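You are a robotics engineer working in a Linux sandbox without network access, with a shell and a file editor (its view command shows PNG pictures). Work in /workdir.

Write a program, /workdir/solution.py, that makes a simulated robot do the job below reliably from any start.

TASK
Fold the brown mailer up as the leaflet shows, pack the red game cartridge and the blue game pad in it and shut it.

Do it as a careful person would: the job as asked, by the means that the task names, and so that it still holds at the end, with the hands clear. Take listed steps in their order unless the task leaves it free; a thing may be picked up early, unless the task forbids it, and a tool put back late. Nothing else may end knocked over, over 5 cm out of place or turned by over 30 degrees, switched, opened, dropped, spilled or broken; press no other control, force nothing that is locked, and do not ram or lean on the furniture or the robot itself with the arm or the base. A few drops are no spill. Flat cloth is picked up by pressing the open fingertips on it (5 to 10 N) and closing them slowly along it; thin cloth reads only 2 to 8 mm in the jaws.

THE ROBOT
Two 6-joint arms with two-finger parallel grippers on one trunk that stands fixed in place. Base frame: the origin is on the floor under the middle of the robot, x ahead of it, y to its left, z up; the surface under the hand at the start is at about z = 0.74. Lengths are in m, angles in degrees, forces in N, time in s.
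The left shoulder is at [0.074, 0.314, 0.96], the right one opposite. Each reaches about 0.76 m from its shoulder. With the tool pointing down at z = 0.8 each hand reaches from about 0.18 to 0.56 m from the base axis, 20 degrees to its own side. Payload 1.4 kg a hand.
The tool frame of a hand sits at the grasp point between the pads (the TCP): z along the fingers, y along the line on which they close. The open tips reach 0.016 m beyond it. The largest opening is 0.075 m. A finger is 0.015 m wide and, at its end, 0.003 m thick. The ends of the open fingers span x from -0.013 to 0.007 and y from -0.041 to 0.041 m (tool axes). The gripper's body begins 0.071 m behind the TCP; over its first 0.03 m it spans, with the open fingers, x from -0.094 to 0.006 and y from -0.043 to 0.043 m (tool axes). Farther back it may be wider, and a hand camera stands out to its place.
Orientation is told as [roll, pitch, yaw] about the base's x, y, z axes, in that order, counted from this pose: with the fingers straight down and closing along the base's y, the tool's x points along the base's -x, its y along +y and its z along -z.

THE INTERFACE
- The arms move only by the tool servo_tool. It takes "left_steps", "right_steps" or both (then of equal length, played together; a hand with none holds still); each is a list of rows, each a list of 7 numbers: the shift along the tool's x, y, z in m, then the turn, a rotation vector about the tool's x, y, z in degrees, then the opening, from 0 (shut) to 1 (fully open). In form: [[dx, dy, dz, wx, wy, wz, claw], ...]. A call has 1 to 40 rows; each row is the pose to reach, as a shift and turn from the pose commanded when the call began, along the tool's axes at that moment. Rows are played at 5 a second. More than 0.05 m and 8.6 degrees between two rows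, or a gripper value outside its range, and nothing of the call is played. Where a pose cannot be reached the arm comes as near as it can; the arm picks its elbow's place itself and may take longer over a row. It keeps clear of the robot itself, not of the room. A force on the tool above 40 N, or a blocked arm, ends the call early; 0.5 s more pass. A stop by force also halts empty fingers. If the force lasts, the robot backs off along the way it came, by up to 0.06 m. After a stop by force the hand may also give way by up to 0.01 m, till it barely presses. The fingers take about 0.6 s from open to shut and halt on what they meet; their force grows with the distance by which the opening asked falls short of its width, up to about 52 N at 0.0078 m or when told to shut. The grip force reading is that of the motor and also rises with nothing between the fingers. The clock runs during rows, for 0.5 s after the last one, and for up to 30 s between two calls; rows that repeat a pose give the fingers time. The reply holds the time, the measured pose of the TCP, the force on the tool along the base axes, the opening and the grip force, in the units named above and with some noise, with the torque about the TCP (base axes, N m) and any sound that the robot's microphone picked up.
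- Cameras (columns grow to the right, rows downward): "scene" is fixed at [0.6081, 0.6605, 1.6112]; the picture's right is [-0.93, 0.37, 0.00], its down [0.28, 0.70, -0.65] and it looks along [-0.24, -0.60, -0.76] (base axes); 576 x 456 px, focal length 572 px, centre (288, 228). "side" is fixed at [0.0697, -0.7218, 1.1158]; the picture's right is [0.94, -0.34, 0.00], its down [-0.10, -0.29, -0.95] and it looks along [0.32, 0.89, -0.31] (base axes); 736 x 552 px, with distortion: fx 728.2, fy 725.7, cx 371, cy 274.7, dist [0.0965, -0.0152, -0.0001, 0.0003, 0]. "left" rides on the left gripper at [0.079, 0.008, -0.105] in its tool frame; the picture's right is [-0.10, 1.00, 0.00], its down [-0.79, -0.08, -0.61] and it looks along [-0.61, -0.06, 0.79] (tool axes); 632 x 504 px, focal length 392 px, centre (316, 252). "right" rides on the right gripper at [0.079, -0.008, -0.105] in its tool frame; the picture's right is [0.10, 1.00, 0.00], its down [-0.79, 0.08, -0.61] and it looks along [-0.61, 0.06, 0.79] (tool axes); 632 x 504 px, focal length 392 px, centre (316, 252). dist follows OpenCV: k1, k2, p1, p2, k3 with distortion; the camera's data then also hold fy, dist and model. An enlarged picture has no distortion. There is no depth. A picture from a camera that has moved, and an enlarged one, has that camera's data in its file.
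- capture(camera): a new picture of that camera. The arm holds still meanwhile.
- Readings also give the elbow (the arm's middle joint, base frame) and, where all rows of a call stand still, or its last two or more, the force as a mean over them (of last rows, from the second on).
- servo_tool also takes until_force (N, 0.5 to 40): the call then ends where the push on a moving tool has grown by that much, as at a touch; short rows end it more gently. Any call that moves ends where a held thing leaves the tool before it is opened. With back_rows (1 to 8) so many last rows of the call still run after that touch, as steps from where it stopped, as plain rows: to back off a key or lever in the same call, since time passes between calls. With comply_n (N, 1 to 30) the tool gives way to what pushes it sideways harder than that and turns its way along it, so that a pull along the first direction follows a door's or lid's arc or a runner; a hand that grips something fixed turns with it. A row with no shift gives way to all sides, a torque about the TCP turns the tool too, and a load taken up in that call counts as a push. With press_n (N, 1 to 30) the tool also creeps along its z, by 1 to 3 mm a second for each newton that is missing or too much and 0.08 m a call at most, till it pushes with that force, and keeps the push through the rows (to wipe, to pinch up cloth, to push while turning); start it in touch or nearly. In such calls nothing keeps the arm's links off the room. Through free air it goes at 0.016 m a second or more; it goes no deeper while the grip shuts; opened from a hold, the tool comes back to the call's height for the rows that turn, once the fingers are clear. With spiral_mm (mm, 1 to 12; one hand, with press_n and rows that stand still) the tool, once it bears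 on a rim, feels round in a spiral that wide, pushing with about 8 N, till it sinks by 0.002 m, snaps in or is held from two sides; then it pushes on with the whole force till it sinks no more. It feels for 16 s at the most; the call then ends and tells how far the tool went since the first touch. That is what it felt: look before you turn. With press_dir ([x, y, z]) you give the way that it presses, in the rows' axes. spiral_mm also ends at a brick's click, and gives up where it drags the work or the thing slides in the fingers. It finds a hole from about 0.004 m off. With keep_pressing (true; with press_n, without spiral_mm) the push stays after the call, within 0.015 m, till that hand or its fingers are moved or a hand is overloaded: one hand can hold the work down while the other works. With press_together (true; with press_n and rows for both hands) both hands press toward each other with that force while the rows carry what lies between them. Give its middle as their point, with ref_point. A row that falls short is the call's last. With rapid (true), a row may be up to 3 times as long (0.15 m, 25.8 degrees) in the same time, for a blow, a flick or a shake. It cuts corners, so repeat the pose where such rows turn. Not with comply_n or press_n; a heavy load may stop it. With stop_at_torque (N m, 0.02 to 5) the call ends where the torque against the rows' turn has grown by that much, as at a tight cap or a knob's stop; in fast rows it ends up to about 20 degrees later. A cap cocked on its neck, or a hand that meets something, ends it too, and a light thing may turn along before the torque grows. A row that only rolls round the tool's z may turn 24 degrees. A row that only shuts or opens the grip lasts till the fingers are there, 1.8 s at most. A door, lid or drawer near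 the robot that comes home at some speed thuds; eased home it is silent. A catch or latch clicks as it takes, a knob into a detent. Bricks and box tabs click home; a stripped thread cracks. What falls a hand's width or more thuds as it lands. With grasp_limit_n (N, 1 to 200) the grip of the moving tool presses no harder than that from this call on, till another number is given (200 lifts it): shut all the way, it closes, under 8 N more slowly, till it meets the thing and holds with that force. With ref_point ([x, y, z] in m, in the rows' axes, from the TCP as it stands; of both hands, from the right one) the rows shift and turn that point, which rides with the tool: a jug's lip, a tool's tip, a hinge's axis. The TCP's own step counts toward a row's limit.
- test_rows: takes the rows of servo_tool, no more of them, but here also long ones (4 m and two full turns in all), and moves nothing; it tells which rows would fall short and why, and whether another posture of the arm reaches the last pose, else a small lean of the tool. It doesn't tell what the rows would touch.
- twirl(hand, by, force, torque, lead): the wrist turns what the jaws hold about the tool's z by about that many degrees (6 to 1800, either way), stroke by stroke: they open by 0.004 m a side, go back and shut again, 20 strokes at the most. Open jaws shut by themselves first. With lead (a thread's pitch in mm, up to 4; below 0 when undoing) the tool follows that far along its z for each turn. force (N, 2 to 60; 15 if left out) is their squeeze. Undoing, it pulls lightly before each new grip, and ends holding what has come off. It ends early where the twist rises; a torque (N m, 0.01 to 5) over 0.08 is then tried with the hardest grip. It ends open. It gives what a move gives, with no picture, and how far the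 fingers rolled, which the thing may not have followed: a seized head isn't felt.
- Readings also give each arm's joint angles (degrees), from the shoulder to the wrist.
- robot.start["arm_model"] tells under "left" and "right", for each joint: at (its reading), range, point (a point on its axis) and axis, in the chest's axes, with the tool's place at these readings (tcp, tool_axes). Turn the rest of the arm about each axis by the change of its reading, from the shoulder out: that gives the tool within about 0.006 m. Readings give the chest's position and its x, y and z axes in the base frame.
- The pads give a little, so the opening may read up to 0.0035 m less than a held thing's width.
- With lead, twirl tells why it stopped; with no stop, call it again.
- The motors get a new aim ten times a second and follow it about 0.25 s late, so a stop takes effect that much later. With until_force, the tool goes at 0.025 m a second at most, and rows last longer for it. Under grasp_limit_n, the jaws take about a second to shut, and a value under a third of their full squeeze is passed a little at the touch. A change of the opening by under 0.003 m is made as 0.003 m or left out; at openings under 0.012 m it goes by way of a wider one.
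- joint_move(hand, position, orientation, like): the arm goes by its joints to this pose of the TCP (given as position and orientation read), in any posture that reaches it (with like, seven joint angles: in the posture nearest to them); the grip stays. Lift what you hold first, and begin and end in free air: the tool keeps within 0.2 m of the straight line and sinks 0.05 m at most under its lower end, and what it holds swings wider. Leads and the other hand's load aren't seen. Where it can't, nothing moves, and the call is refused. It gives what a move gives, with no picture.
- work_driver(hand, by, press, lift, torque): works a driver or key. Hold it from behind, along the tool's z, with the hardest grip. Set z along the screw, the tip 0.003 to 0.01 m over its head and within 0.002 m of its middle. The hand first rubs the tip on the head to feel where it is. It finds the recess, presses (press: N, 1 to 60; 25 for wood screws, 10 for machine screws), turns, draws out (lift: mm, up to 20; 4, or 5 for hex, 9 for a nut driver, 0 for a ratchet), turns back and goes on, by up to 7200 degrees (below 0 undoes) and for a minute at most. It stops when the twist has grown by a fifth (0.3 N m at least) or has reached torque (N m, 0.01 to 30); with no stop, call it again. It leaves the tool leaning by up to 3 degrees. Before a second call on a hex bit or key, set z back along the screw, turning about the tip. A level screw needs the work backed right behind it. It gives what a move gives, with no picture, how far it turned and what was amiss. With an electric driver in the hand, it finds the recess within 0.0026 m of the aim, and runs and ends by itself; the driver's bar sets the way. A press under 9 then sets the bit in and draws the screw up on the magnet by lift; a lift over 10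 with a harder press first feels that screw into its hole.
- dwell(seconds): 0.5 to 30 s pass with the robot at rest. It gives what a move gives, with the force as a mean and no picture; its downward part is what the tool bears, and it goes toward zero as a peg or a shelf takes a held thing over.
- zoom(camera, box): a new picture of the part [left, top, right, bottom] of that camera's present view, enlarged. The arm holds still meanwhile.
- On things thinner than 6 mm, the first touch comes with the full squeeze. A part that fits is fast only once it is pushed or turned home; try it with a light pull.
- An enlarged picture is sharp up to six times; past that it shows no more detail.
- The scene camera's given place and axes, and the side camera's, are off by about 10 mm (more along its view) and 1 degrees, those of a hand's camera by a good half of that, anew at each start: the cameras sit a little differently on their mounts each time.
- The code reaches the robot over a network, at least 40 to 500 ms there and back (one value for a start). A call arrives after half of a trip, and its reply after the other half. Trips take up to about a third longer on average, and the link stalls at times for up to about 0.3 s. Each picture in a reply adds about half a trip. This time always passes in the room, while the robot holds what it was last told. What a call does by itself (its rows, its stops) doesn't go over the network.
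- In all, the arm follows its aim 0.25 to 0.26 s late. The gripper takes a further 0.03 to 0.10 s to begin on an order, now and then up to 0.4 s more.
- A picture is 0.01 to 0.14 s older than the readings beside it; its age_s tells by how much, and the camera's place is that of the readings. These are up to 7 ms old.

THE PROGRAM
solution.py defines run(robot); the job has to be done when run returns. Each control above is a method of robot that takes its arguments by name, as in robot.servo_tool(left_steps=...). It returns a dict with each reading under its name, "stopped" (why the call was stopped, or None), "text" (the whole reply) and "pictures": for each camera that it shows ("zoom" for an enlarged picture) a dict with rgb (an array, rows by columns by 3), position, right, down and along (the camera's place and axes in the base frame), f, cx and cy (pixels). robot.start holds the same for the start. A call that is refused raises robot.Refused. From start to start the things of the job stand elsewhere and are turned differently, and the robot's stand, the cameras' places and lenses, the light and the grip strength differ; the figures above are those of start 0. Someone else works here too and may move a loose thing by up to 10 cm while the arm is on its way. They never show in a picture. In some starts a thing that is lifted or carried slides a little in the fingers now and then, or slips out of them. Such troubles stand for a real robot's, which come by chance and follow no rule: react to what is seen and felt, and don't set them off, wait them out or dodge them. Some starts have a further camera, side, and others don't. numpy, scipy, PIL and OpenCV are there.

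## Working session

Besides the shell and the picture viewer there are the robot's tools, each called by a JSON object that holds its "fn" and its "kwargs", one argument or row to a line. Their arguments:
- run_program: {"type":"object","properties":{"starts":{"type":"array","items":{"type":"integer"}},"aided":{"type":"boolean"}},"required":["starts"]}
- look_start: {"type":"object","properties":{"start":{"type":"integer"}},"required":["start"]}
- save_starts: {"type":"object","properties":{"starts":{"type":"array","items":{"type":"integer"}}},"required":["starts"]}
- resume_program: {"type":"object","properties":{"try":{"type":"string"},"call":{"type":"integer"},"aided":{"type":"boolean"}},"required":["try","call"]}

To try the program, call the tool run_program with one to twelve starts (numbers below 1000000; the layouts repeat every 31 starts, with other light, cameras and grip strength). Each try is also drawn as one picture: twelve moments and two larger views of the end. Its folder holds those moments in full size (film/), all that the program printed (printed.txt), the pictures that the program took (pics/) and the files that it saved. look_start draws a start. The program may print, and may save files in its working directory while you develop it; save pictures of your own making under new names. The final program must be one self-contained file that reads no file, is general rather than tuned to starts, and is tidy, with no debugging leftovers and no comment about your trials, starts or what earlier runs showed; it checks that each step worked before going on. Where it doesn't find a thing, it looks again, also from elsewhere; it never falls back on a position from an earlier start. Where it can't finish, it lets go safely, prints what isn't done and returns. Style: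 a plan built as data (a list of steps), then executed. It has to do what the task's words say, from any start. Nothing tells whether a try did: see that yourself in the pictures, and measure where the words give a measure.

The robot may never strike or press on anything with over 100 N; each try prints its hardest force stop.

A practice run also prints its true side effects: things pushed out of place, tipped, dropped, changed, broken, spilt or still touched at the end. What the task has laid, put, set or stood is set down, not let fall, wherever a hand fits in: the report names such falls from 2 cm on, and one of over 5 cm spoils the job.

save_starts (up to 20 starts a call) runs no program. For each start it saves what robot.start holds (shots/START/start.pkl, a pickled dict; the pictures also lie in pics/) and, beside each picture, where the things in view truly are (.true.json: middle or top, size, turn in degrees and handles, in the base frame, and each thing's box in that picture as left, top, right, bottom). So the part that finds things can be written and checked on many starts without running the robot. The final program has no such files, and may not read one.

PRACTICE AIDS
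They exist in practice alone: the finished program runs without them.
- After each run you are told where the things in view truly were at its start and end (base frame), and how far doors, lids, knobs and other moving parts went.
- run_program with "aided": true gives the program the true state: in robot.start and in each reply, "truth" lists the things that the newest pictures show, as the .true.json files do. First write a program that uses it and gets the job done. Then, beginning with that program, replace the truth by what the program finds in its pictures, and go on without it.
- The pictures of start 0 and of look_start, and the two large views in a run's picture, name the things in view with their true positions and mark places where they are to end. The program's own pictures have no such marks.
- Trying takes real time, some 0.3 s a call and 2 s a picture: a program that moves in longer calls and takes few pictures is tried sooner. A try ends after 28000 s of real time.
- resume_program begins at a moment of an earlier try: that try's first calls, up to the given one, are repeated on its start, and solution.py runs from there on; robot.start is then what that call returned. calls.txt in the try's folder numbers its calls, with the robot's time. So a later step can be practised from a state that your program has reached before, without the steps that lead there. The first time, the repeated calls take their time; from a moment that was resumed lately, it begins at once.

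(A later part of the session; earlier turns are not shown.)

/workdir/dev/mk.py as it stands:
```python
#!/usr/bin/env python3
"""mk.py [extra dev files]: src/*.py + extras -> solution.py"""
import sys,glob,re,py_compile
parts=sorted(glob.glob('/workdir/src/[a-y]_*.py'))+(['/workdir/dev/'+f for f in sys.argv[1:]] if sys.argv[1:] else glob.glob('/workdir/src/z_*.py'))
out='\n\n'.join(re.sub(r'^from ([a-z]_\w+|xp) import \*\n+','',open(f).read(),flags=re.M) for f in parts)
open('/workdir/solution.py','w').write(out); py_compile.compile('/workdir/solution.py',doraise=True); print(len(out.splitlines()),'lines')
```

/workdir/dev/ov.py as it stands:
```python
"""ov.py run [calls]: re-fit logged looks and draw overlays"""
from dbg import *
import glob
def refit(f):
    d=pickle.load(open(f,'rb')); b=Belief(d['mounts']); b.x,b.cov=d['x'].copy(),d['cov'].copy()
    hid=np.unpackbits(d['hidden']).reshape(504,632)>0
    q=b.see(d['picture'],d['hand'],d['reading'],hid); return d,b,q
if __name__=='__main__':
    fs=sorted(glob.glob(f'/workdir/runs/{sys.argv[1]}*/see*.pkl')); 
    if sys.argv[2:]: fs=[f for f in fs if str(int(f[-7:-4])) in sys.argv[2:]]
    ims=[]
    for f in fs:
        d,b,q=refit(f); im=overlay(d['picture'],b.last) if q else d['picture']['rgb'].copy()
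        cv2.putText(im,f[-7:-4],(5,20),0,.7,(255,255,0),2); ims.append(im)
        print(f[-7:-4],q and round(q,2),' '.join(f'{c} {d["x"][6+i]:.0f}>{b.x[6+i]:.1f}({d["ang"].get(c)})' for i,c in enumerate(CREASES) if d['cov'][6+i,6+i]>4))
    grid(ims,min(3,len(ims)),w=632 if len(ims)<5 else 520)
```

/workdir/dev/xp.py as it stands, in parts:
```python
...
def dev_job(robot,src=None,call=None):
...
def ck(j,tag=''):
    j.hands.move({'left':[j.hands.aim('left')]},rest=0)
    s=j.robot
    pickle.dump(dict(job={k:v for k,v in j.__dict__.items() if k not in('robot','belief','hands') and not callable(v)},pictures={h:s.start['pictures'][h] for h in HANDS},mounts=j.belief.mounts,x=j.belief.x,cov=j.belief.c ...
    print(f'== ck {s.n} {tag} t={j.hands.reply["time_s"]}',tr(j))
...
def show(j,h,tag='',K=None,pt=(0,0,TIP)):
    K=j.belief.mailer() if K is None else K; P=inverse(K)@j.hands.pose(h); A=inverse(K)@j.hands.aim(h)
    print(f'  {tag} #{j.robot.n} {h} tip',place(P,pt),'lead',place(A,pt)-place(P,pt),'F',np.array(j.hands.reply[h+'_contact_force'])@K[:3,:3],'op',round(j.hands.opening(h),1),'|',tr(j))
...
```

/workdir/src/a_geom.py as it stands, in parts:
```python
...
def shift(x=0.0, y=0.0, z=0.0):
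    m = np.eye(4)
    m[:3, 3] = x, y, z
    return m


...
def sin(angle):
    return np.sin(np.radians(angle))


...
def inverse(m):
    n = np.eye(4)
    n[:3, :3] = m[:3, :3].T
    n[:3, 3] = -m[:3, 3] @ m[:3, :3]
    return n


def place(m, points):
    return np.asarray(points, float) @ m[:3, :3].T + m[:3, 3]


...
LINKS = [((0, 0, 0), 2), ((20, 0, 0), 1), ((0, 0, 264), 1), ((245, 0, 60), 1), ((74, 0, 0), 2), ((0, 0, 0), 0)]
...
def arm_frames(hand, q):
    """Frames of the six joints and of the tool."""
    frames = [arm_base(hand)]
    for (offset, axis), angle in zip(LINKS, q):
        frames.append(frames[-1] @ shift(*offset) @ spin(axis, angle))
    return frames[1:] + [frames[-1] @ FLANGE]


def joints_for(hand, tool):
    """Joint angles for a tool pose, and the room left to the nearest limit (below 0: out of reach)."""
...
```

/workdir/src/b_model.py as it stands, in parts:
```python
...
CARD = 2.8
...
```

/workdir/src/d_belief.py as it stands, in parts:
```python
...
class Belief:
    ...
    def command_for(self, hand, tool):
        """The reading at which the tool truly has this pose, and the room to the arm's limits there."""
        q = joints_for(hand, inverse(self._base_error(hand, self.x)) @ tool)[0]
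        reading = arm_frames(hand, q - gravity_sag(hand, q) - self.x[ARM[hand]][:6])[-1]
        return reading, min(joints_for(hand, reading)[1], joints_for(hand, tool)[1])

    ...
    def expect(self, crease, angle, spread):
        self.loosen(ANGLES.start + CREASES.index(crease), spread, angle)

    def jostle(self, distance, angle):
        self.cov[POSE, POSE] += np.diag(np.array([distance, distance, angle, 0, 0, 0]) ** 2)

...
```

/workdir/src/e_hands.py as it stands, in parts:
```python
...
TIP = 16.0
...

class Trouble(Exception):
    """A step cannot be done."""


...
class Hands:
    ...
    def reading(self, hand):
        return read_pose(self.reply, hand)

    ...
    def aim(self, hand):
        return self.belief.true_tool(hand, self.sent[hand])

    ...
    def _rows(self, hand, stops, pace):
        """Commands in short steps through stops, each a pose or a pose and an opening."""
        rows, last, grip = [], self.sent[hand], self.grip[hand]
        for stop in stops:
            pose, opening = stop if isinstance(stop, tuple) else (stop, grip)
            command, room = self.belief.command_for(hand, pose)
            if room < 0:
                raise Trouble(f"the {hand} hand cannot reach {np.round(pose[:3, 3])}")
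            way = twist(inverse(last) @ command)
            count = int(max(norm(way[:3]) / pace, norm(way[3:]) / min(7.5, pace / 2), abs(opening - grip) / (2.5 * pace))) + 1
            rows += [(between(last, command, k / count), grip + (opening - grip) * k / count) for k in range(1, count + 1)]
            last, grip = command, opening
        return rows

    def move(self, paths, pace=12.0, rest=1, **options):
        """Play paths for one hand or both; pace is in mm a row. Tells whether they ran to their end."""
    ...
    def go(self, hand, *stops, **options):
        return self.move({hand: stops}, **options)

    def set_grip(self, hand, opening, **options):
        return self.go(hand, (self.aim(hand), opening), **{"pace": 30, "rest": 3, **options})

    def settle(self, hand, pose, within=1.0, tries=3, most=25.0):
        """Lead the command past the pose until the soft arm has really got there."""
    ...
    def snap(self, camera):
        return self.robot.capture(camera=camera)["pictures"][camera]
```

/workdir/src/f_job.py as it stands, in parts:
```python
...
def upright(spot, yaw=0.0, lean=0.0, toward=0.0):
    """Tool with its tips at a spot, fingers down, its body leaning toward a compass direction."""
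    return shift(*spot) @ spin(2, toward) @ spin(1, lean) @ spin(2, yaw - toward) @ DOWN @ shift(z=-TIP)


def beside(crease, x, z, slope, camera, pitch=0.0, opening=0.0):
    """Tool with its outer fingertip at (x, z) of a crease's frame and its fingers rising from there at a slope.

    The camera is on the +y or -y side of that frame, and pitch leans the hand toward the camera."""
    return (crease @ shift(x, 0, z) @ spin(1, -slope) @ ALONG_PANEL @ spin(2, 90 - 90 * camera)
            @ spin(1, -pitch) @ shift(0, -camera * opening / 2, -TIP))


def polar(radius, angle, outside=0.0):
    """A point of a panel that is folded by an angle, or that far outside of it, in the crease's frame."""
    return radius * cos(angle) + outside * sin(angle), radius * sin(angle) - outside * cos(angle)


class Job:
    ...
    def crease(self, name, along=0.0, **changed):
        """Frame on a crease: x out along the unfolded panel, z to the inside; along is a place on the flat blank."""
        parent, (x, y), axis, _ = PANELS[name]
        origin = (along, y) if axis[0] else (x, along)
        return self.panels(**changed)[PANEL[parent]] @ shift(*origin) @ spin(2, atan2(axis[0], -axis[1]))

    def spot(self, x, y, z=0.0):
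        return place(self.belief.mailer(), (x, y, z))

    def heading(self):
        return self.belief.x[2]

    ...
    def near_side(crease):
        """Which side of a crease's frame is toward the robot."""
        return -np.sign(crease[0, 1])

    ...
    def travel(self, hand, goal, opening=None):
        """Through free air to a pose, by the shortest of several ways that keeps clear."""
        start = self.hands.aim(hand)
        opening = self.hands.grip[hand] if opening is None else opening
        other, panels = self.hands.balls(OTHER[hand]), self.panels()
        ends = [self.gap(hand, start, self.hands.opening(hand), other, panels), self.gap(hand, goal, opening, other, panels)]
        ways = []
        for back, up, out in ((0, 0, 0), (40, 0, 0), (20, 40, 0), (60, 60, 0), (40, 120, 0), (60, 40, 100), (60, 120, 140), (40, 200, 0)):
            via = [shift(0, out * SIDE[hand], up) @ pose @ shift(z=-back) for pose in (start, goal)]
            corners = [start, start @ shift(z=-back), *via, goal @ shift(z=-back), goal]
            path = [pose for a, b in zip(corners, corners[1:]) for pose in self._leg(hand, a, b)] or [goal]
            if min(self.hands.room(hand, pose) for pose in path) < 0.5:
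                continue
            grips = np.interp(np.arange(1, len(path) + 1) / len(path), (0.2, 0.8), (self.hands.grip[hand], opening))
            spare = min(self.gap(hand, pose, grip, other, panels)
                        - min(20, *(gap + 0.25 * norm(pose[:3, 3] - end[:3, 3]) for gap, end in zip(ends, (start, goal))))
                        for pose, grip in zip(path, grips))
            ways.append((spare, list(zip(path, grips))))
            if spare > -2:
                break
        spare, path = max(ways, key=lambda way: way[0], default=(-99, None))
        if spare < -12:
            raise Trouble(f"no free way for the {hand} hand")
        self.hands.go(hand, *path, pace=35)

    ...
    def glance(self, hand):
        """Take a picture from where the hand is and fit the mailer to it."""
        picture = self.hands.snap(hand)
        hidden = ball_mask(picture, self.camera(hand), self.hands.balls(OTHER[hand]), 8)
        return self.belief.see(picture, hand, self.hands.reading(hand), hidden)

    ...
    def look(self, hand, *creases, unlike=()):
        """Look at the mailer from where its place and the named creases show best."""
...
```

{"fn": "run_program", "kwargs": {
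  "starts": [3],
  "aided": true
}}

```text
start 3: the program ran to its end; ended at 67 s after 22 calls; force stops 0; side effects: none; picture: runs/013_start3/film.png
truly, at the start (base frame, m): brown mailer middle [0.354, 0.161, 0.741], turned 25.0 degrees; red game cartridge middle [0.491, 0.365, 0.748], turned 108.0 degrees; brown mailer inside top [0.352, 0.164, 0.743], turned 25.0 degrees; blue game pad middle [0.388, -0.234, 0.748], turned -28.0 degrees; brown mailer left front ear middle [0.294, 0.049, 0.741], turned to -0.0 degrees (shut 90.0, open 0.0); brown mailer left inner wall middle [0.194, 0.086, 0.741], turned to -0.0 degrees (shut 90.0, open 0.0); brown mailer left wall top middle [0.223, 0.1, 0.741], turned to -0.0 degrees (shut 90.0, open 0.0); brown mailer left outer wall middle [0.252, 0.113, 0.741], turned to -0.0 degrees (shut 90.0, open 0.0); brown mailer front wall middle [0.387, 0.09, 0.741], turned to 0.0 degrees (shut 90.0, open 0.0); brown mailer back wall middle [0.321, 0.231, 0.741], turned to -0.0 degrees (shut 90.0, open 0.0); brown mailer lid middle [0.289, 0.301, 0.741], turned to -0.0 degrees (shut 90.0, open 0.0); brown mailer left lid wing middle [0.205, 0.262, 0.741], turned to 0.0 degrees (shut 90.0, open 0.0); brown mailer left back ear middle [0.23, 0.187, 0.741], turned to 0.0 degrees (shut 90.0, open 0.0); brown mailer right lid wing middle [0.374, 0.34, 0.741], turned to 0.0 degrees (shut 90.0, open 0.0); brown mailer right back ear middle [0.414, 0.273, 0.741], turned to 0.0 degrees (shut 90.0, open 0.0); brown mailer tuck flap middle [0.259, 0.367, 0.741], turned to -0.0 degrees (shut 90.0, open 0.0)
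truly, at the end (base frame, m): brown mailer middle [0.368, 0.014, 0.742], turned 6.0 degrees; red game cartridge middle [0.491, 0.365, 0.748], turned 108.0 degrees; brown mailer inside top [0.368, 0.018, 0.743], turned 6.0 degrees; blue game pad middle [0.388, -0.234, 0.748], turned -28.0 degrees; brown mailer back wall middle [0.36, 0.092, 0.742], turned to -0.0 degrees (shut 90.0, open 0.0); brown mailer front wall middle [0.376, -0.063, 0.742], turned to -0.0 degrees (shut 90.0, open 0.0); brown mailer left outer wall middle [0.256, 0.003, 0.742], turned to 0.0 degrees (shut 90.0, open 0.0); brown mailer left back ear middle [0.259, 0.08, 0.742], turned to 0.5 degrees (shut 90.0, open 0.0); brown mailer left front ear middle [0.275, -0.072, 0.742], turned to 0.2 degrees (shut 90.0, open 0.0); brown mailer right outer wall middle [0.48, 0.026, 0.742], turned to 0.0 degrees (shut 90.0, open 0.0); brown mailer left wall top middle [0.224, -0.001, 0.742], turned to -0.0 degrees (shut 90.0, open 0.0); brown mailer right back ear middle [0.461, 0.101, 0.742], turned to 0.3 degrees (shut 90.0, open 0.0); brown mailer right front ear middle [0.477, -0.051, 0.742], turned to 0.0 degrees (shut 90.0, open 0.0); brown mailer lid middle [0.352, 0.168, 0.742], turned to 0.0 degrees (shut 90.0, open 0.0); brown mailer right wall top middle [0.512, 0.029, 0.742], turned to -0.0 degrees (shut 90.0, open 0.0); brown mailer left inner wall middle [0.193, -0.004, 0.742], turned to -0.0 degrees (shut 90.0, open 0.0)
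truly, parts that move: brown mailer left front ear turns from 90 (shut) to 0 (open) degrees: -0 at the start, -0 to 0.2 on the way, 0.2 at the end; brown mailer left inner wall turns from 90 (shut) to 0 (open) degrees: -0 at the start, -0 to -0 on the way, -0 at the end; brown mailer left wall top turns from 90 (shut) to 0 (open) degrees: -0 at the start, -0 to -0 on the way, -0 at the end; brown mailer left outer wall turns from 90 (shut) to 0 (open) degrees: -0 at the start, -0 to -0 on the way, 0 at the end; brown mailer front wall turns from 90 (shut) to 0 (open) degrees: 0 at the start, 0 to 0 on the way, -0 at the end; brown mailer back wall turns from 90 (shut) to 0 (open) degrees: -0 at the start, -0 to -0 on the way, -0 at the end; brown mailer lid turns from 90 (shut) to 0 (open) degrees: -0 at the start, -0 to -0 on the way, 0 at the end; brown mailer left lid wing turns from 90 (shut) to 0 (open) degrees: 0 at the start, 0 to 0.5 on the way, 0.5 at the end
  see#4 left q 0.98 pose [352.1 161.6  24.9] d [-1.9  0.6 -0.1] 
  see#6 left q 0.93 pose [351.9 161.5  25. ] d [-0.2 -0.1  0.1] 
  see#9 right q 0.97 pose [353.6 163.4  25. ] d [ 1.7  2.  -0. ] 
  see#11 right q 0.98 pose [354.  163.9  25.3] d [0.4 0.5 0.3] 
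== ck 13 calibrated t=38.4 [0.354, 0.161, 0.741] 25.0 0 
  pressed #16 left tip [19.3 83.3  2.7] lead [ -0.7  -0.3 -11.7] F [ 0.3  4.5 11.3] op 0.0 | [0.354, 0.161, 0.741] 25.0 0 
  pressed #16 right tip [-17.7 -83.2   3.2] lead [ -0.9   0.3 -12.2] F [-1.8 -2.5  4.4] op 0.0 | [0.354, 0.161, 0.741] 25.0 0 
  dragged #17 left tip [22.2 90.2  4.1] lead [ -3.7  -7.3 -13.1] F [-1.4  5.8  7.7] op 0.0 | [0.368, 0.015, 0.741] 6.0 0 Lwin 0.5 Lbacear 0.5
  dragged #17 right tip [ -6.7 -70.    2.9] lead [-11.9 -12.9 -11.9] F [ 0.4 -1.   3.4] op 0.0 | [0.368, 0.015, 0.741] 6.0 0 Lwin 0.5 Lbacear 0.5
{'left': array([18.6, 82.9,  0. ]), 'right': array([-18.6, -82.9,   0. ])}
  see#21 left q 0.94 pose [366.6  16.5   6.6] d [ 6.6 16.5  6.6] 
== ck 22 dragged t=67.2 [0.368, 0.014, 0.742] 6.0 0 Lwin 0.5? Lbacear 0.5
```

```bash
cd /workdir; cat > dev/x2.py <<'E'
from xp import *
def press_on(j,h,x,y,toward,lean=35,opening=60,depth=32):
    pose=lambda z: upright(j.spot(x,y,CARD+z),j.heading()+toward+180,lean,j.heading()+toward)@shift(-6,0,0)
    j.travel(h,pose(20),opening); j.hands.go(h,pose(4),pose(-depth),pace=8); show(j,h,'hold')
def let_go(j,h):
    now=j.hands.pose(h); j.hands.go(h,now,shift(z=30)@now)
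def pry(j,h,name,reach,along,to=70,lead=20,op=30):
    K=j.crease(name,along); c=j.near_side(K); H=j.hands
    P=lambda x,z,slope=68: beside(K,x,z,slope,c,0,op); pt=(0,c*op/2,TIP)
    j.travel(h,P(reach+9,15),op); H.settle(h,P(reach+9,15)); j.glance(h); K=j.crease(name,along)
    H.go(h,P(reach+7,3),P(reach+7,-4),pace=6); show(j,h,'down',K,pt)
    H.go(h,P(reach-lead,-3),pace=5); show(j,h,'pushed',K,pt)
    for a in range(10,to+1,15):
        H.go(h,P(*polar(reach-lead,a,-3),max(68,a+15)),pace=4); show(j,h,f'a{a}',K,pt)
    H.go(h,P(*polar(reach+3,a-17),max(68,a+15)),P(*polar(reach+30,a-17),max(68,a+15)),pace=6); show(j,h,'off',K,pt)
    j.belief.expect(name,a-20,20); j.belief.jostle(2,1)
def run(robot):
    j=dev_job(robot,'013_start3',22)
    press_on(j,'left',0,10,90); ck(j,'held')
    pry(j,'right','front',58,-35)
    j.look('right','front'); ck(j,'pried')
E
dev/mk.py xp.py x2.py
```

```text
843 lines
```

{"fn": "resume_program", "kwargs": {
  "try": "013_start3",
  "call": 22,
  "aided": true
}}

```text
start 3: the program ran to its end; ended at 110 s after 18 calls; force stops 0; side effects: post box is still touched; picture: runs/014_start3/film.png
truly, at the start (base frame, m): brown mailer middle [0.354, 0.161, 0.741], turned 25.0 degrees; red game cartridge middle [0.491, 0.365, 0.748], turned 108.0 degrees; brown mailer inside top [0.352, 0.164, 0.743], turned 25.0 degrees; blue game pad middle [0.388, -0.234, 0.748], turned -28.0 degrees; brown mailer left front ear middle [0.294, 0.049, 0.741], turned to -0.0 degrees (shut 90.0, open 0.0); brown mailer left inner wall middle [0.194, 0.086, 0.741], turned to -0.0 degrees (shut 90.0, open 0.0); brown mailer left wall top middle [0.223, 0.1, 0.741], turned to -0.0 degrees (shut 90.0, open 0.0);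 brown mailer left outer wall middle [0.252, 0.113, 0.741], turned to -0.0 degrees (shut 90.0, open 0.0); brown mailer front wall middle [0.387, 0.09, 0.741], turned to 0.0 degrees (shut 90.0, open 0.0); brown mailer back wall middle [0.321, 0.231, 0.741], turned to -0.0 degrees (shut 90.0, open 0.0); brown mailer lid middle [0.289, 0.301, 0.741], turned to -0.0 degrees (shut 90.0, open 0.0); brown mailer left lid wing middle [0.205, 0.262, 0.741], turned to 0.0 degrees (shut 90.0, open 0.0); brown mailer left back ear middle [0.23, 0.187, 0.741], turned to 0.0 degrees (shut 90.0, open 0.0); brown mailer right lid wing middle [0.374, 0.34, 0.741], turned to 0.0 degrees (shut 90.0, open 0.0); brown mailer right back ear middle [0.414, 0.273, 0.741], turned to 0.0 degrees (shut 90.0, open 0.0); brown mailer tuck flap middle [0.259, 0.367, 0.741], turned to -0.0 degrees (shut 90.0, open 0.0)
truly, at the end (base frame, m): brown mailer middle [0.376, 0.0, 0.741], turned 6.0 degrees; red game cartridge middle [0.491, 0.365, 0.748], turned 108.0 degrees; brown mailer inside top [0.376, 0.004, 0.743], turned 6.0 degrees; blue game pad middle [0.388, -0.234, 0.748], turned -28.0 degrees; brown mailer back wall middle [0.368, 0.078, 0.741], turned to 0.0 degrees (shut 90.0, open 0.0); brown mailer front wall middle [0.385, -0.077, 0.741], turned to 0.0 degrees (shut 90.0, open 0.0); brown mailer right outer wall middle [0.488, 0.013, 0.741], turned to 0.0 degrees (shut 90.0, open 0.0); brown mailer right back ear middle [0.468, 0.087, 0.742], turned to 0.2 degrees (shut 90.0, open 0.0); brown mailer left outer wall middle [0.264, -0.012, 0.742], turned to 0.2 degrees (shut 90.0, open 0.0); brown mailer left back ear middle [0.267, 0.065, 0.742], turned to 0.5 degrees (shut 90.0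, open 0.0); brown mailer right front ear middle [0.485, -0.065, 0.742], turned to 0.0 degrees (shut 90.0, open 0.0); brown mailer lid middle [0.359, 0.154, 0.742], turned to -0.0 degrees (shut 90.0, open 0.0); brown mailer left front ear middle [0.284, -0.087, 0.742], turned to 0.2 degrees (shut 90.0, open 0.0); brown mailer right wall top middle [0.52, 0.016, 0.742], turned to 0.0 degrees (shut 90.0, open 0.0); brown mailer left wall top middle [0.232, -0.015, 0.742], turned to -0.0 degrees (shut 90.0, open 0.0); brown mailer right lid wing middle [0.452, 0.164, 0.742], turned to 0.2 degrees (shut 90.0, open 0.0)
truly, parts that move: brown mailer left front ear turns from 90 (shut) to 0 (open) degrees: -0 at the start, -0 to 0.2 on the way, 0.2 at the end; brown mailer left inner wall turns from 90 (shut) to 0 (open) degrees: -0 at the start, -0 to -0 on the way, -0 at the end; brown mailer left wall top turns from 90 (shut) to 0 (open) degrees: -0 at the start, -0 to -0 on the way, -0 at the end; brown mailer left outer wall turns from 90 (shut) to 0 (open) degrees: -0 at the start, -0 to 0.2 on the way, 0.2 at the end; brown mailer front wall turns from 90 (shut) to 0 (open) degrees: 0 at the start, 0 to 7.4 on the way, 0 at the end; brown mailer back wall turns from 90 (shut) to 0 (open) degrees: -0 at the start, -0 to -0 on the way, 0 at the end; brown mailer lid turns from 90 (shut) to 0 (open) degrees: -0 at the start, -0 to -0 on the way, -0 at the end; brown mailer left lid wing turns from 90 (shut) to 0 (open) degrees: 0 at the start, 0 to 0.5 on the way, 0.5 at the end
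  hold #24 left tip [ 8.8 -8.1  6.3] lead [ -8.9  13.3 -32.1] F [-1.6  5.5 15.3] op 61.1 | [0.376, 0.002, 0.741] 6.0 0 Lwin 0.5? Lbacear 0.5
== ck 25 held t=77.7 [0.376, 0.002, 0.741] 6.0 0 Lwin 0.5? Lbacear 0.5
  see#29 right q 0.79 pose [367.9  10.3   6.9] d [ 1.3 -6.2  0.3] 
  down #30 right tip [64.2  0.  -0.5] lead [ 0.8 -0.  -3.5] F [-0.2 -0.5  1.7] op 30.9 | [0.376, 0.001, 0.741] 6.0 0 Lwin 0.5? Lbacear 0.5
  pushed #31 right tip [58.7 -0.8 -0.5] lead [-20.7   0.8  -2.6] F [ 5.4 -0.2  5.5] op 31.5 | [0.376, 0.001, 0.741] 6.0 0 Lwin 0.5? Lbacear 0.5
  a10 #32 right tip [58.7 -0.7  0.5] lead [-21.8   0.7   9. ] F [ 5.5  0.5 -1. ] op 31.5 | [0.376, 0.001, 0.741] 6.0 0 fro 0.5 Lwin 0.5? Lbacear 0.5
  a25 #33 right tip [58.3 -0.8  7.4] lead [-25.1   0.8  11.3] F [ 4.5  0.4 -1.4] op 31.5 | [0.376, 0.001, 0.741] 6.0 0 fro 7.4 Lwin 0.5? Lbacear 0.5
  a40 #34 right tip [31.  -2.1 23.2] lead [-3.8  2.1  3.5] F [ 1.  -0.3 -0.1] op 30.9 | [0.376, 0.001, 0.741] 6.0 0 Lwin 0.5? Lbacear 0.5
  a55 #35 right tip [20.5 -0.9 31.2] lead [-1.1  0.9  1.6] F [-0.3 -0.2 -0.6] op 30.9 | [0.376, 0.001, 0.741] 6.0 0 Lwin 0.5? Lbacear 0.5
  a70 #36 right tip [30.4 -0.3 43.9] lead [-20.3   0.3  -7.2] F [6.2 0.6 3.4] op 30.4 | [0.376, 0.001, 0.741] 6.0 0 Lwin 0.5? Lbacear 0.5
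  off #37 right tip [52.6 -0.  68.4] lead [0.3 0.1 1.9] F [-0.3  1.5 -0.1] op 30.9 | [0.376, 0.001, 0.741] 6.0 0 Lwin 0.5? Lbacear 0.5
  see#39 right q 0.77 pose [369.5   7.4   7.2] d [ 1.6 -2.8  0.3] fro 50>44.5~0.4(0.0)
== ck 40 pried t=110.3 [0.376, 0.0, 0.741] 6.0 0 Lwin 0.5? Lbacear 0.5
```

```bash
cd /workdir; python3 dev/ov.py 014; cat >> dev/xp.py <<'E'
def stiff(j,h):
    H=j.hands; q=joints_for(h,H.reading(h))[0]; qs=joints_for(h,H.sent[h])[0]; Fr=arm_frames(h,q)
    F=np.array(H.reply[h+'_contact_force']); Tq=np.array(H.reply[h+'_ft_torque'])
    tau=np.array([(np.cross((Fr[6][:3,3]-f[:3,3])/1000,F)+Tq)@f[:3,a] for f,(_,a) in zip(Fr,LINKS)])
    print('    dq',(q-qs).round(2).tolist(),'tau',tau.round(2).tolist(),'k',(tau/np.radians(q-qs)).round(0).tolist())
E
cat > dev/x3.py <<'E'
from xp import *
def run(robot):
    j=dev_job(robot,'014_start3',25); H=j.hands; stiff(j,'left'); A=H.aim('left')
    for d in ((0,0,-15),(15,0,-15),(30,0,-15),(45,0,-15),(60,0,-15),(0,0,-15),(0,20,0),(0,40,0),(0,60,0),(0,0,0)):
        H.go('left',shift(*d)@A,rest=3); show(j,'left',str(d)); stiff(j,'left')
E
dev/mk.py xp.py x3.py
```

```text
029 0.79 
039 0.77 front 50>44.5(0.0)
832 lines
```

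{"fn": "resume_program", "kwargs": {
  "try": "014_start3",
  "call": 25,
  "aided": true
}}

```text
start 3: the program ran to its end; ended at 99 s after 10 calls; force stops 0; side effects: post box is still touched; picture: runs/015_start3/film.png
truly, at the start (base frame, m): brown mailer middle [0.354, 0.161, 0.741], turned 25.0 degrees; red game cartridge middle [0.491, 0.365, 0.748], turned 108.0 degrees; brown mailer inside top [0.352, 0.164, 0.743], turned 25.0 degrees; blue game pad middle [0.388, -0.234, 0.748], turned -28.0 degrees; brown mailer left front ear middle [0.294, 0.049, 0.741], turned to -0.0 degrees (shut 90.0, open 0.0); brown mailer left inner wall middle [0.194, 0.086, 0.741], turned to -0.0 degrees (shut 90.0, open 0.0); brown mailer left wall top middle [0.223, 0.1, 0.741], turned to -0.0 degrees (shut 90.0, open 0.0); brown mailer left outer wall middle [0.252, 0.113, 0.741], turned to -0.0 degrees (shut 90.0, open 0.0); brown mailer front wall middle [0.387, 0.09, 0.741], turned to 0.0 degrees (shut 90.0, open 0.0); brown mailer back wall middle [0.321, 0.231, 0.741], turned to -0.0 degrees (shut 90.0, open 0.0); brown mailer lid middle [0.289, 0.301, 0.741], turned to -0.0 degrees (shut 90.0, open 0.0); brown mailer left lid wing middle [0.205, 0.262, 0.741], turned to 0.0 degrees (shut 90.0, open 0.0); brown mailer left back ear middle [0.23, 0.187, 0.741], turned to 0.0 degrees (shut 90.0, open 0.0); brown mailer right lid wing middle [0.374, 0.34, 0.741], turned to 0.0 degrees (shut 90.0, open 0.0); brown mailer right back ear middle [0.414, 0.273, 0.741], turned to 0.0 degrees (shut 90.0, open 0.0); brown mailer tuck flap middle [0.259, 0.367, 0.741], turned to -0.0 degrees (shut 90.0, open 0.0)
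truly, at the end (base frame, m): brown mailer middle [0.418, -0.013, 0.741], turned 2.0 degrees; red game cartridge middle [0.491, 0.365, 0.748], turned 108.0 degrees; brown mailer inside top [0.418, -0.009, 0.743], turned 2.0 degrees; blue game pad middle [0.388, -0.234, 0.748], turned -28.0 degrees; brown mailer back wall middle [0.416, 0.065, 0.742], turned to 0.0 degrees (shut 90.0, open 0.0); brown mailer left back ear middle [0.315, 0.061, 0.742], turned to 0.5 degrees (shut 90.0, open 0.0); brown mailer left outer wall middle [0.306, -0.016, 0.742], turned to 0.1 degrees (shut 90.0, open 0.0); brown mailer front wall middle [0.42, -0.09, 0.742], turned to 0.3 degrees (shut 90.0, open 0.0); brown mailer lid middle [0.414, 0.142, 0.742], turned to -0.0 degrees (shut 90.0, open 0.0); brown mailer left wall top middle [0.273, -0.017, 0.742], turned to 0.0 degrees (shut 90.0, open 0.0); brown mailer right back ear middle [0.517, 0.066, 0.742], turned to 0.5 degrees (shut 90.0, open 0.0); brown mailer left front ear middle [0.319, -0.092, 0.742], turned to 0.3 degrees (shut 90.0, open 0.0); brown mailer right outer wall middle [0.531, -0.01, 0.742], turned to 0.1 degrees (shut 90.0, open 0.0); brown mailer left lid wing middle [0.321, 0.139, 0.742], turned to 0.5 degrees (shut 90.0, open 0.0); brown mailer left inner wall middle [0.242, -0.017, 0.742], turned to 0.0 degrees (shut 90.0, open 0.0); brown mailer right front ear middle [0.521, -0.087, 0.742], turned to 0.1 degrees (shut 90.0, open 0.0)
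truly, parts that move: brown mailer left front ear turns from 90 (shut) to 0 (open) degrees: -0 at the start, -0 to 0.3 on the way, 0.3 at the end; brown mailer left inner wall turns from 90 (shut) to 0 (open) degrees: -0 at the start, -0 to -0 on the way, 0 at the end; brown mailer left wall top turns from 90 (shut) to 0 (open) degrees: -0 at the start, -0 to -0 on the way, 0 at the end; brown mailer left outer wall turns from 90 (shut) to 0 (open) degrees: -0 at the start, -0 to 0.3 on the way, 0.1 at the end; brown mailer front wall turns from 90 (shut) to 0 (open) degrees: 0 at the start, 0 to 0.3 on the way, 0.3 at the end; brown mailer back wall turns from 90 (shut) to 0 (open) degrees: -0 at the start, -0 to 0.1 on the way, 0 at the end; brown mailer lid turns from 90 (shut) to 0 (open) degrees: -0 at the start, -0.1 to -0 on the way, -0 at the end; brown mailer left lid wing turns from 90 (shut) to 0 (open) degrees: 0 at the start, 0 to 0.5 on the way, 0.5 at the end
] 6.0 0 Lwin 0.5? Lbacear 0.5 Routwal 0.6
    dq [0.37, -4.84, -1.28, -0.18, -6.21, -1.7] tau [0.32, -6.23, -2.16, -0.33, -1.03, -0.23] k [48.0, 74.0, 97.0, 101.0, 10.0, 8.0]
  (30, 0, -15) #28 left tip [ 35.3 -31.    5.4] lead [ -5.7  32.8 -46.3] F [-3.3  4.5 15.3] op 61.1 | [0.399, -0.022, 0.741] 5.0 0 Lwin 0.5? Lbacear 0.6 Routwal 0.8
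    dq [-0.12, -4.59, -1.31, -0.32, -6.62, -1.66] tau [0.25, -5.56, -1.84, -0.24, -0.87, -0.19] k [-119.0, 69.0, 80.0, 44.0, 8.0, 7.0]
  (45, 0, -15) #29 left tip [ 47.7 -34.9   5.1] lead [ -3.2  35.  -46. ] F [-4.8  1.5 13.7] op 61.1 | [0.41, -0.025, 0.741] 4.0 0 Lwin 0.5? Lbacear 0.5 Routwal 0.6
    dq [-0.42, -4.29, -1.28, -0.57, -7.14, -1.34] tau [-1.26, -5.1, -1.75, -0.17, -1.34, -0.25] k [172.0, 68.0, 78.0, 17.0, 11.0, 11.0]
  (60, 0, -15) #30 left tip [ 61.  -38.2   5. ] lead [ -1.6  36.6 -45.8] F [-3.9  0.  12.5] op 61.1 | [0.422, -0.028, 0.741] 4.0 0 Lwin 0.5? Lbacear 0.5 Routwal 0.6
    dq [-0.64, -4.03, -1.4, -0.56, -7.42, -1.2] tau [-1.41, -5.08, -2.17, -0.42, -1.33, -0.19] k [127.0, 72.0, 89.0, 43.0, 10.0, 9.0]
  (0, 0, -15) #31 left tip [ 29.7 -41.2   9. ] lead [-29.9  46.4 -49.8] F [ 0.2 -0.  11.9] op 60.8 | [0.422, -0.028, 0.741] 4.0 0 Lwin 0.5 Lbacear 0.5 Routwal 0.6
    dq [0.26, -3.39, -2.49, -6.07, -5.28, -1.1] tau [0.02, -4.99, -3.05, -1.17, -0.8, -0.22] k [5.0, 84.0, 70.0, 11.0, 9.0, 11.0]
  (0, 20, 0) #32 left tip [ 24.5 -15.7   9.6] lead [-22.4  40.8 -35.5] F [ 0.4 -3.8  5.7] op 60.8 | [0.418, -0.016, 0.741] 3.0 0 Lwin 0.5 Lbacear 0.5
    dq [-0.43, -2.07, -1.75, -6.31, -4.45, -1.11] tau [-0.94, -2.82, -2.52, -1.1, -0.71, -0.12] k [126.0, 78.0, 82.0, 10.0, 9.0, 6.0]
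  (0, 40, 0) #33 left tip [25.8  2.6  9.2] lead [-21.4  42.4 -35.1] F [ 0.8 -2.7  6.6] op 60.8 | [0.416, -0.001, 0.741] 1.0 0 Lwin 0.5 Lbacear 0.5
    dq [-0.75, -2.05, -1.92, -6.01, -4.97, -1.48] tau [-0.48, -2.99, -2.49, -1.04, -0.67, -0.16] k [37.0, 83.0, 74.0, 10.0, 8.0, 6.0]
  (0, 60, 0) #34 left tip [28.1 23.3  8.7] lead [-21.4  41.5 -34.5] F [ 0.8 -2.4  7.4] op 60.8 | [0.415, 0.015, 0.741] 0.0 0 Lwin 0.5 Lbacear 0.5
    dq [-0.65, -2.08, -1.9, -5.63, -5.82, -1.44] tau [-0.37, -3.14, -2.51, -1.0, -0.73, -0.2] k [33.0, 86.0, 75.0, 10.0, 7.0, 8.0]
  (0, 0, 0) #35 left tip [25.5 -9.8  8.2] lead [-25.7  15.1 -34.1] F [ 0.2  5.4 14.9] op 60.8 | [0.418, -0.013, 0.741] 2.0 0 Lwin 0.5 Lbacear 0.5 Rbacear 0.5
    dq [1.43, -3.67, -1.32, -1.11, -1.55, -0.34] tau [1.49, -5.13, -2.1, -0.35, -0.37, -0.12] k [59.0, 80.0, 91.0, 18.0, 14.0, 21.0]
```

View /workdir/pics/m.png

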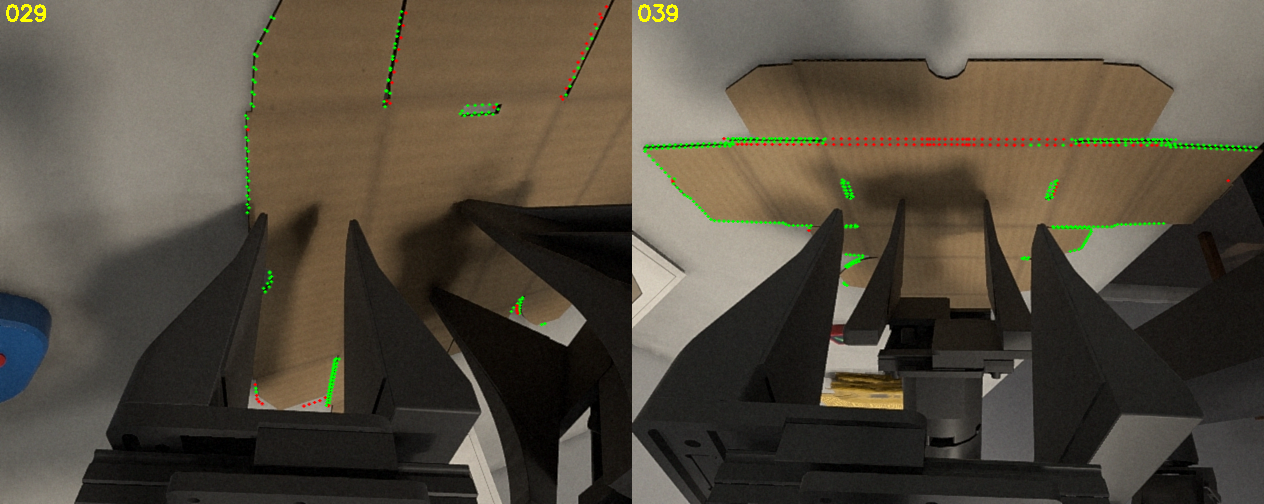

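```bash
cd /workdir; python3 - <<'E'
s=open('src/e_hands.py').read()
s=s.replace('''class Trouble(Exception):
    """A step cannot be done."""
''','''STIFFNESS = np.radians([80, 80, 80, 10, 10, 10]) * 1000

# A point of a hand's path: its pose, its opening (None: as before) and the force that its tips are to exert there.
Stop = namedtuple("Stop", "pose grip push", defaults=(None, (0, 0, 0)))


class Trouble(Exception):
    """A step cannot be done."""


def pushing(hand, command, force):
    """The command at which the soft joints hold the tips at this place against a force."""
    q = joints_for(hand, command)[0]
    frames = arm_frames(hand, q)
    tips = place(command, (0, 0, TIP))
    torques = [np.cross(tips - f[:3, 3], force) @ f[:3, axis] for f, (_, axis) in zip(frames, LINKS)]
    return arm_frames(hand, q + torques / STIFFNESS)[-1]
''')
s=s.replace('''            pose, opening = stop if isinstance(stop, tuple) else (stop, grip)
            command, room = self.belief.command_for(hand, pose)
            if room < 0:
''','''            pose, opening, push = stop if isinstance(stop, Stop) else Stop(stop)
            opening = grip if opening is None else opening
            command, room = self.belief.command_for(hand, pose)
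            command = pushing(hand, command, push)
            if min(room, joints_for(hand, command)[1]) < 0:
''')
s=s.replace("each a pose or a pose and an opening.","each a pose or a Stop.").replace("self.go(hand, (self.aim(hand), opening)","self.go(hand, Stop(self.aim(hand), opening)")
open('src/e_hands.py','w').write(s)
s=open('src/f_job.py').read()
s=s.replace("list(zip(path, grips))","list(map(Stop, path, grips))")
open('src/f_job.py','w').write(s)
s=open('src/a_geom.py').read()
s="from collections import namedtuple\n\n"+s
open('src/a_geom.py','w').write(s)
E
cat > dev/x2.py <<'E'
from xp import *
def press_on(j,h,x,y,toward,lean=35,opening=60,force=18):
    pose=lambda z: upright(j.spot(x,y,CARD+z),j.heading()+toward+180,lean,j.heading()+toward)@shift(-6,0,0)
    j.travel(h,pose(20),opening); j.hands.go(h,pose(4),Stop(pose(0),None,(0,0,-force)),pace=8); show(j,h,'hold')
    j.holding=(h,pose(0),force)
def let_go(j):
    h,pose,_=j.holding; j.hands.go(h,pose,shift(z=30)@pose); j.holding=None
def pry(j,h,name,reach,along,to=60,P=10,op=30,slope=76,lift=2.5,first=True):
    K=j.crease(name,along); c=j.near_side(K); H=j.hands
    T=lambda x,z,s=slope: beside(K,x,z,s,c,0,op); pt=(0,c*op/2,TIP)
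    j.travel(h,T(reach+9,15),op); H.settle(h,T(reach+9,15))
    W=lambda x,z: K[:3,:3]@(x,0,z); g,gp,gf=j.holding
    H.go(h,T(reach+6,3),Stop(T(reach+6,-1),None,W(0,-2)),Stop(T(reach,-1),None,W(-2,-2)),pace=5); show(j,h,'touch',K,pt)
    H.move({h:[Stop(T(reach,-1),None,W(-P,-1))],g:[Stop(gp,None,W(P*0.7,-gf))]},pace=8); show(j,h,'pushed',K,pt); show(j,g,'holder')
    for seg in ((5,15,25),(35,45),(60,)):
        H.go(h,*[Stop(T(*polar(reach,a,1),max(slope,a+15)),None,W(*polar(-P,a,-lift*min(1,a/17)))) for a in seg],pace=6,rest=0); a=seg[-1]; show(j,h,f'a{a}',K,pt)
    H.move({h:[T(*polar(reach+3,a-17),max(slope,a+15)),T(*polar(reach+30,a-17),max(slope,a+15))],g:[Stop(gp,None,W(0,-gf))]},pace=8); show(j,h,'off',K,pt)
    j.belief.expect(name,a-20,20); j.belief.jostle(2,1)
def run(robot):
    j=dev_job(robot,'013_start3',22)
    press_on(j,'left',0,25,90); ck(j,'held')
    pry(j,'right','front',58,-35)
    j.look('right','front'); ck(j,'pried')
E
dev/mk.py xp.py x2.py
```

```text
869 lines
```

{"fn": "resume_program", "kwargs": {
  "try": "013_start3",
  "call": 22
}}

```text
start 3: the program ran to its end; ended at 105 s after 14 calls; force stops 0; side effects: post box is still touched; picture: runs/016_start3/film.png
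truly, at the start (base frame, m): brown mailer middle [0.354, 0.161, 0.741], turned 25.0 degrees; red game cartridge middle [0.491, 0.365, 0.748], turned 108.0 degrees; brown mailer inside top [0.352, 0.164, 0.743], turned 25.0 degrees; blue game pad middle [0.388, -0.234, 0.748], turned -28.0 degrees; brown mailer left front ear middle [0.294, 0.049, 0.741], turned to -0.0 degrees (shut 90.0, open 0.0); brown mailer left inner wall middle [0.194, 0.086, 0.741], turned to -0.0 degrees (shut 90.0, open 0.0); brown mailer left wall top middle [0.223, 0.1, 0.741], turned to -0.0 degrees (shut 90.0, open 0.0); brown mailer left outer wall middle [0.252, 0.113, 0.741], turned to -0.0 degrees (shut 90.0, open 0.0); brown mailer front wall middle [0.387, 0.09, 0.741], turned to 0.0 degrees (shut 90.0, open 0.0); brown mailer back wall middle [0.321, 0.231, 0.741], turned to -0.0 degrees (shut 90.0, open 0.0); brown mailer lid middle [0.289, 0.301, 0.741], turned to -0.0 degrees (shut 90.0, open 0.0); brown mailer left lid wing middle [0.205, 0.262, 0.741], turned to 0.0 degrees (shut 90.0, open 0.0); brown mailer left back ear middle [0.23, 0.187, 0.741], turned to 0.0 degrees (shut 90.0, open 0.0); brown mailer right lid wing middle [0.374, 0.34, 0.741], turned to 0.0 degrees (shut 90.0, open 0.0); brown mailer right back ear middle [0.414, 0.273, 0.741], turned to 0.0 degrees (shut 90.0, open 0.0); brown mailer tuck flap middle [0.259, 0.367, 0.741], turned to -0.0 degrees (shut 90.0, open 0.0)
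truly, at the end (base frame, m): brown mailer middle [0.368, 0.014, 0.741], turned 6.0 degrees; red game cartridge middle [0.491, 0.365, 0.748], turned 108.0 degrees; brown mailer inside top [0.368, 0.018, 0.743], turned 6.0 degrees; blue game pad middle [0.388, -0.234, 0.748], turned -28.0 degrees; brown mailer back wall middle [0.36, 0.092, 0.741], turned to 0.0 degrees (shut 90.0, open 0.0); brown mailer left back ear middle [0.26, 0.08, 0.742], turned to 0.5 degrees (shut 90.0, open 0.0); brown mailer front wall middle [0.376, -0.063, 0.742], turned to 0.1 degrees (shut 90.0, open 0.0); brown mailer right back ear middle [0.461, 0.101, 0.742], turned to 0.3 degrees (shut 90.0, open 0.0); brown mailer left outer wall middle [0.256, 0.003, 0.742], turned to 0.0 degrees (shut 90.0, open 0.0); brown mailer right outer wall middle [0.48, 0.026, 0.741], turned to 0.0 degrees (shut 90.0, open 0.0); brown mailer lid middle [0.352, 0.168, 0.742], turned to 0.0 degrees (shut 90.0, open 0.0); brown mailer left wall top middle [0.224, -0.001, 0.742], turned to -0.0 degrees (shut 90.0, open 0.0); brown mailer left front ear middle [0.275, -0.072, 0.742], turned to 0.1 degrees (shut 90.0, open 0.0); brown mailer left lid wing middle [0.26, 0.158, 0.742], turned to 0.5 degrees (shut 90.0, open 0.0); brown mailer right front ear middle [0.477, -0.052, 0.742], turned to 0.0 degrees (shut 90.0, open 0.0); brown mailer right wall top middle [0.512, 0.029, 0.742], turned to -0.0 degrees (shut 90.0, open 0.0)
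truly, parts that move: brown mailer left front ear turns from 90 (shut) to 0 (open) degrees: -0 at the start, -0 to 0.2 on the way, 0.1 at the end; brown mailer left inner wall turns from 90 (shut) to 0 (open) degrees: -0 at the start, -0 to -0 on the way, -0 at the end; brown mailer left wall top turns from 90 (shut) to 0 (open) degrees: -0 at the start, -0 to -0 on the way, -0 at the end; brown mailer left outer wall turns from 90 (shut) to 0 (open) degrees: -0 at the start, -0 to -0 on the way, 0 at the end; brown mailer front wall turns from 90 (shut) to 0 (open) degrees: 0 at the start, 0 to 0.1 on the way, 0.1 at the end; brown mailer back wall turns from 90 (shut) to 0 (open) degrees: -0 at the start, -0 to 0.1 on the way, 0 at the end; brown mailer lid turns from 90 (shut) to 0 (open) degrees: -0 at the start, -0 to -0 on the way, 0 at the end; brown mailer left lid wing turns from 90 (shut) to 0 (open) degrees: 0 at the start, 0 to 0.5 on the way, 0.5 at the end
  hold #24 left tip [-5.1 28.   4.2] lead [-45.2  54.5 -46.2] F [-1.  1. 20.] op 59.0 | [0.368, 0.014, 0.742] 6.0 0 Lwin 0.5? Lbacear 0.5?
== ck 25 held t=79.0 [0.368, 0.014, 0.742] 6.0 0 Lwin 0.5? Lbacear 0.5?
  touch #28 right tip [55.4 -0.9 -1.8] lead [-4.8  2.  -0.8] F [ 1.1 -1.1  1.1] op 31.2 | [0.368, 0.014, 0.742] 6.0 0 Lwin 0.5? Lbacear 0.5?
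  pushed #29 right tip [52.4 -0.6 -1.3] lead [-44.    9.2  13.7] F [ 8.8 -0.2  0.2] op 31.7 | [0.368, 0.014, 0.742] 6.0 0 Lwin 0.5? Lbacear 0.5?
  holder #29 left tip [-5.2 23.8  5.7] lead [-29.5  15.2 -33.9] F [-2.9  7.1 19.6] op 59.0 | [0.368, 0.014, 0.742] 6.0 0 Lwin 0.5? Lbacear 0.5?
  a25 #30 right tip [ 8.1  5.9 31.3] lead [-4.   1.8  3.5] F [-0.6  0.7  0.4] op 28.9 | [0.368, 0.014, 0.742] 6.0 0 Lwin 0.5? Lbacear 0.5?
  a45 #31 right tip [ 5.5  3.6 38.9] lead [-2.   1.7  2.2] F [-0.2 -0.1  0.3] op 28.9 | [0.368, 0.014, 0.742] 6.0 0 Lwin 0.5? Lbacear 0.5?
  a60 #32 right tip [ 4.   3.2 42.5] lead [-0.9 -0.  -0.1] F [ 0.8  0.1 -0.1] op 28.9 | [0.368, 0.014, 0.742] 6.0 0 Lwin 0.5? Lbacear 0.5?
  off #33 right tip [63.7  0.1 58.1] lead [ 0.6 -0.   1.9] F [0.3 0.4 0.2] op 28.9 | [0.368, 0.014, 0.742] 6.0 0 Lwin 0.5? Lbacear 0.5?
  see#35 right q 0.97 pose [368.6  17.3   6.8] d [1.9 0.8 0.2] fro 40>0.2~0.4(-0.0?)
== ck 36 pried t=104.4 [0.368, 0.014, 0.742] 6.0 0 Lwin 0.5? Lbacear 0.5?
```

```bash
cd /workdir; cat > dev/x4.py <<'E'
from xp import *
def run(robot):
    j=dev_job(robot,'016_start3',25); H=j.hands; h='right'; reach=58; op=30
    K=j.crease('front',-35); c=j.near_side(K); W=lambda x,z: K[:3,:3]@(x,0,z); pt=(0,c*op/2,TIP)
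    def st():
        p=place(inverse(K)@H.pose(h),pt); F=np.array(H.reply[h+'_contact_force'])@K[:3,:3]
        return f'[{p[0]:.1f} {p[2]:.1f} F{F[0]:.1f},{F[2]:.1f} a={j.robot.ang["front"]}]'
    first=True
    for tilt,P,pitch in ((14,3,0),(22,2,0),(22,3.5,0),(22,5,0),(30,3.5,0),(30,5,0),(38,3.5,0),(6,3.5,0),(22,3.5,25),(10,3.5,25),(35,3.5,25)):
        T=lambda x,z: beside(K,x,z+6*sin(pitch),90-tilt,c,pitch,op)
        if first: j.travel(h,T(reach+9,15),op); j.hands.snap('scene'); first=False
        H.go(h,T(reach+9,12),T(reach+6,3),Stop(T(reach+6,-1),None,W(0,-2)),Stop(T(reach,-1),None,W(-P,-2)),pace=6); o=[st()]
        for a in (6,13):
            H.go(h,Stop(T(*polar(reach,a,1)),None,W(*polar(-P,a,-2*a/17))),pace=4,rest=0); o.append(st())
        H.reply=j.robot.dwell(seconds=2); o.append(st())
        H.go(h,T(reach+10,12),pace=10,rest=0)
        print(tilt,P,pitch,*o,j.robot.ang['front'])
E
dev/mk.py xp.py x4.py
```

```text
863 lines
```

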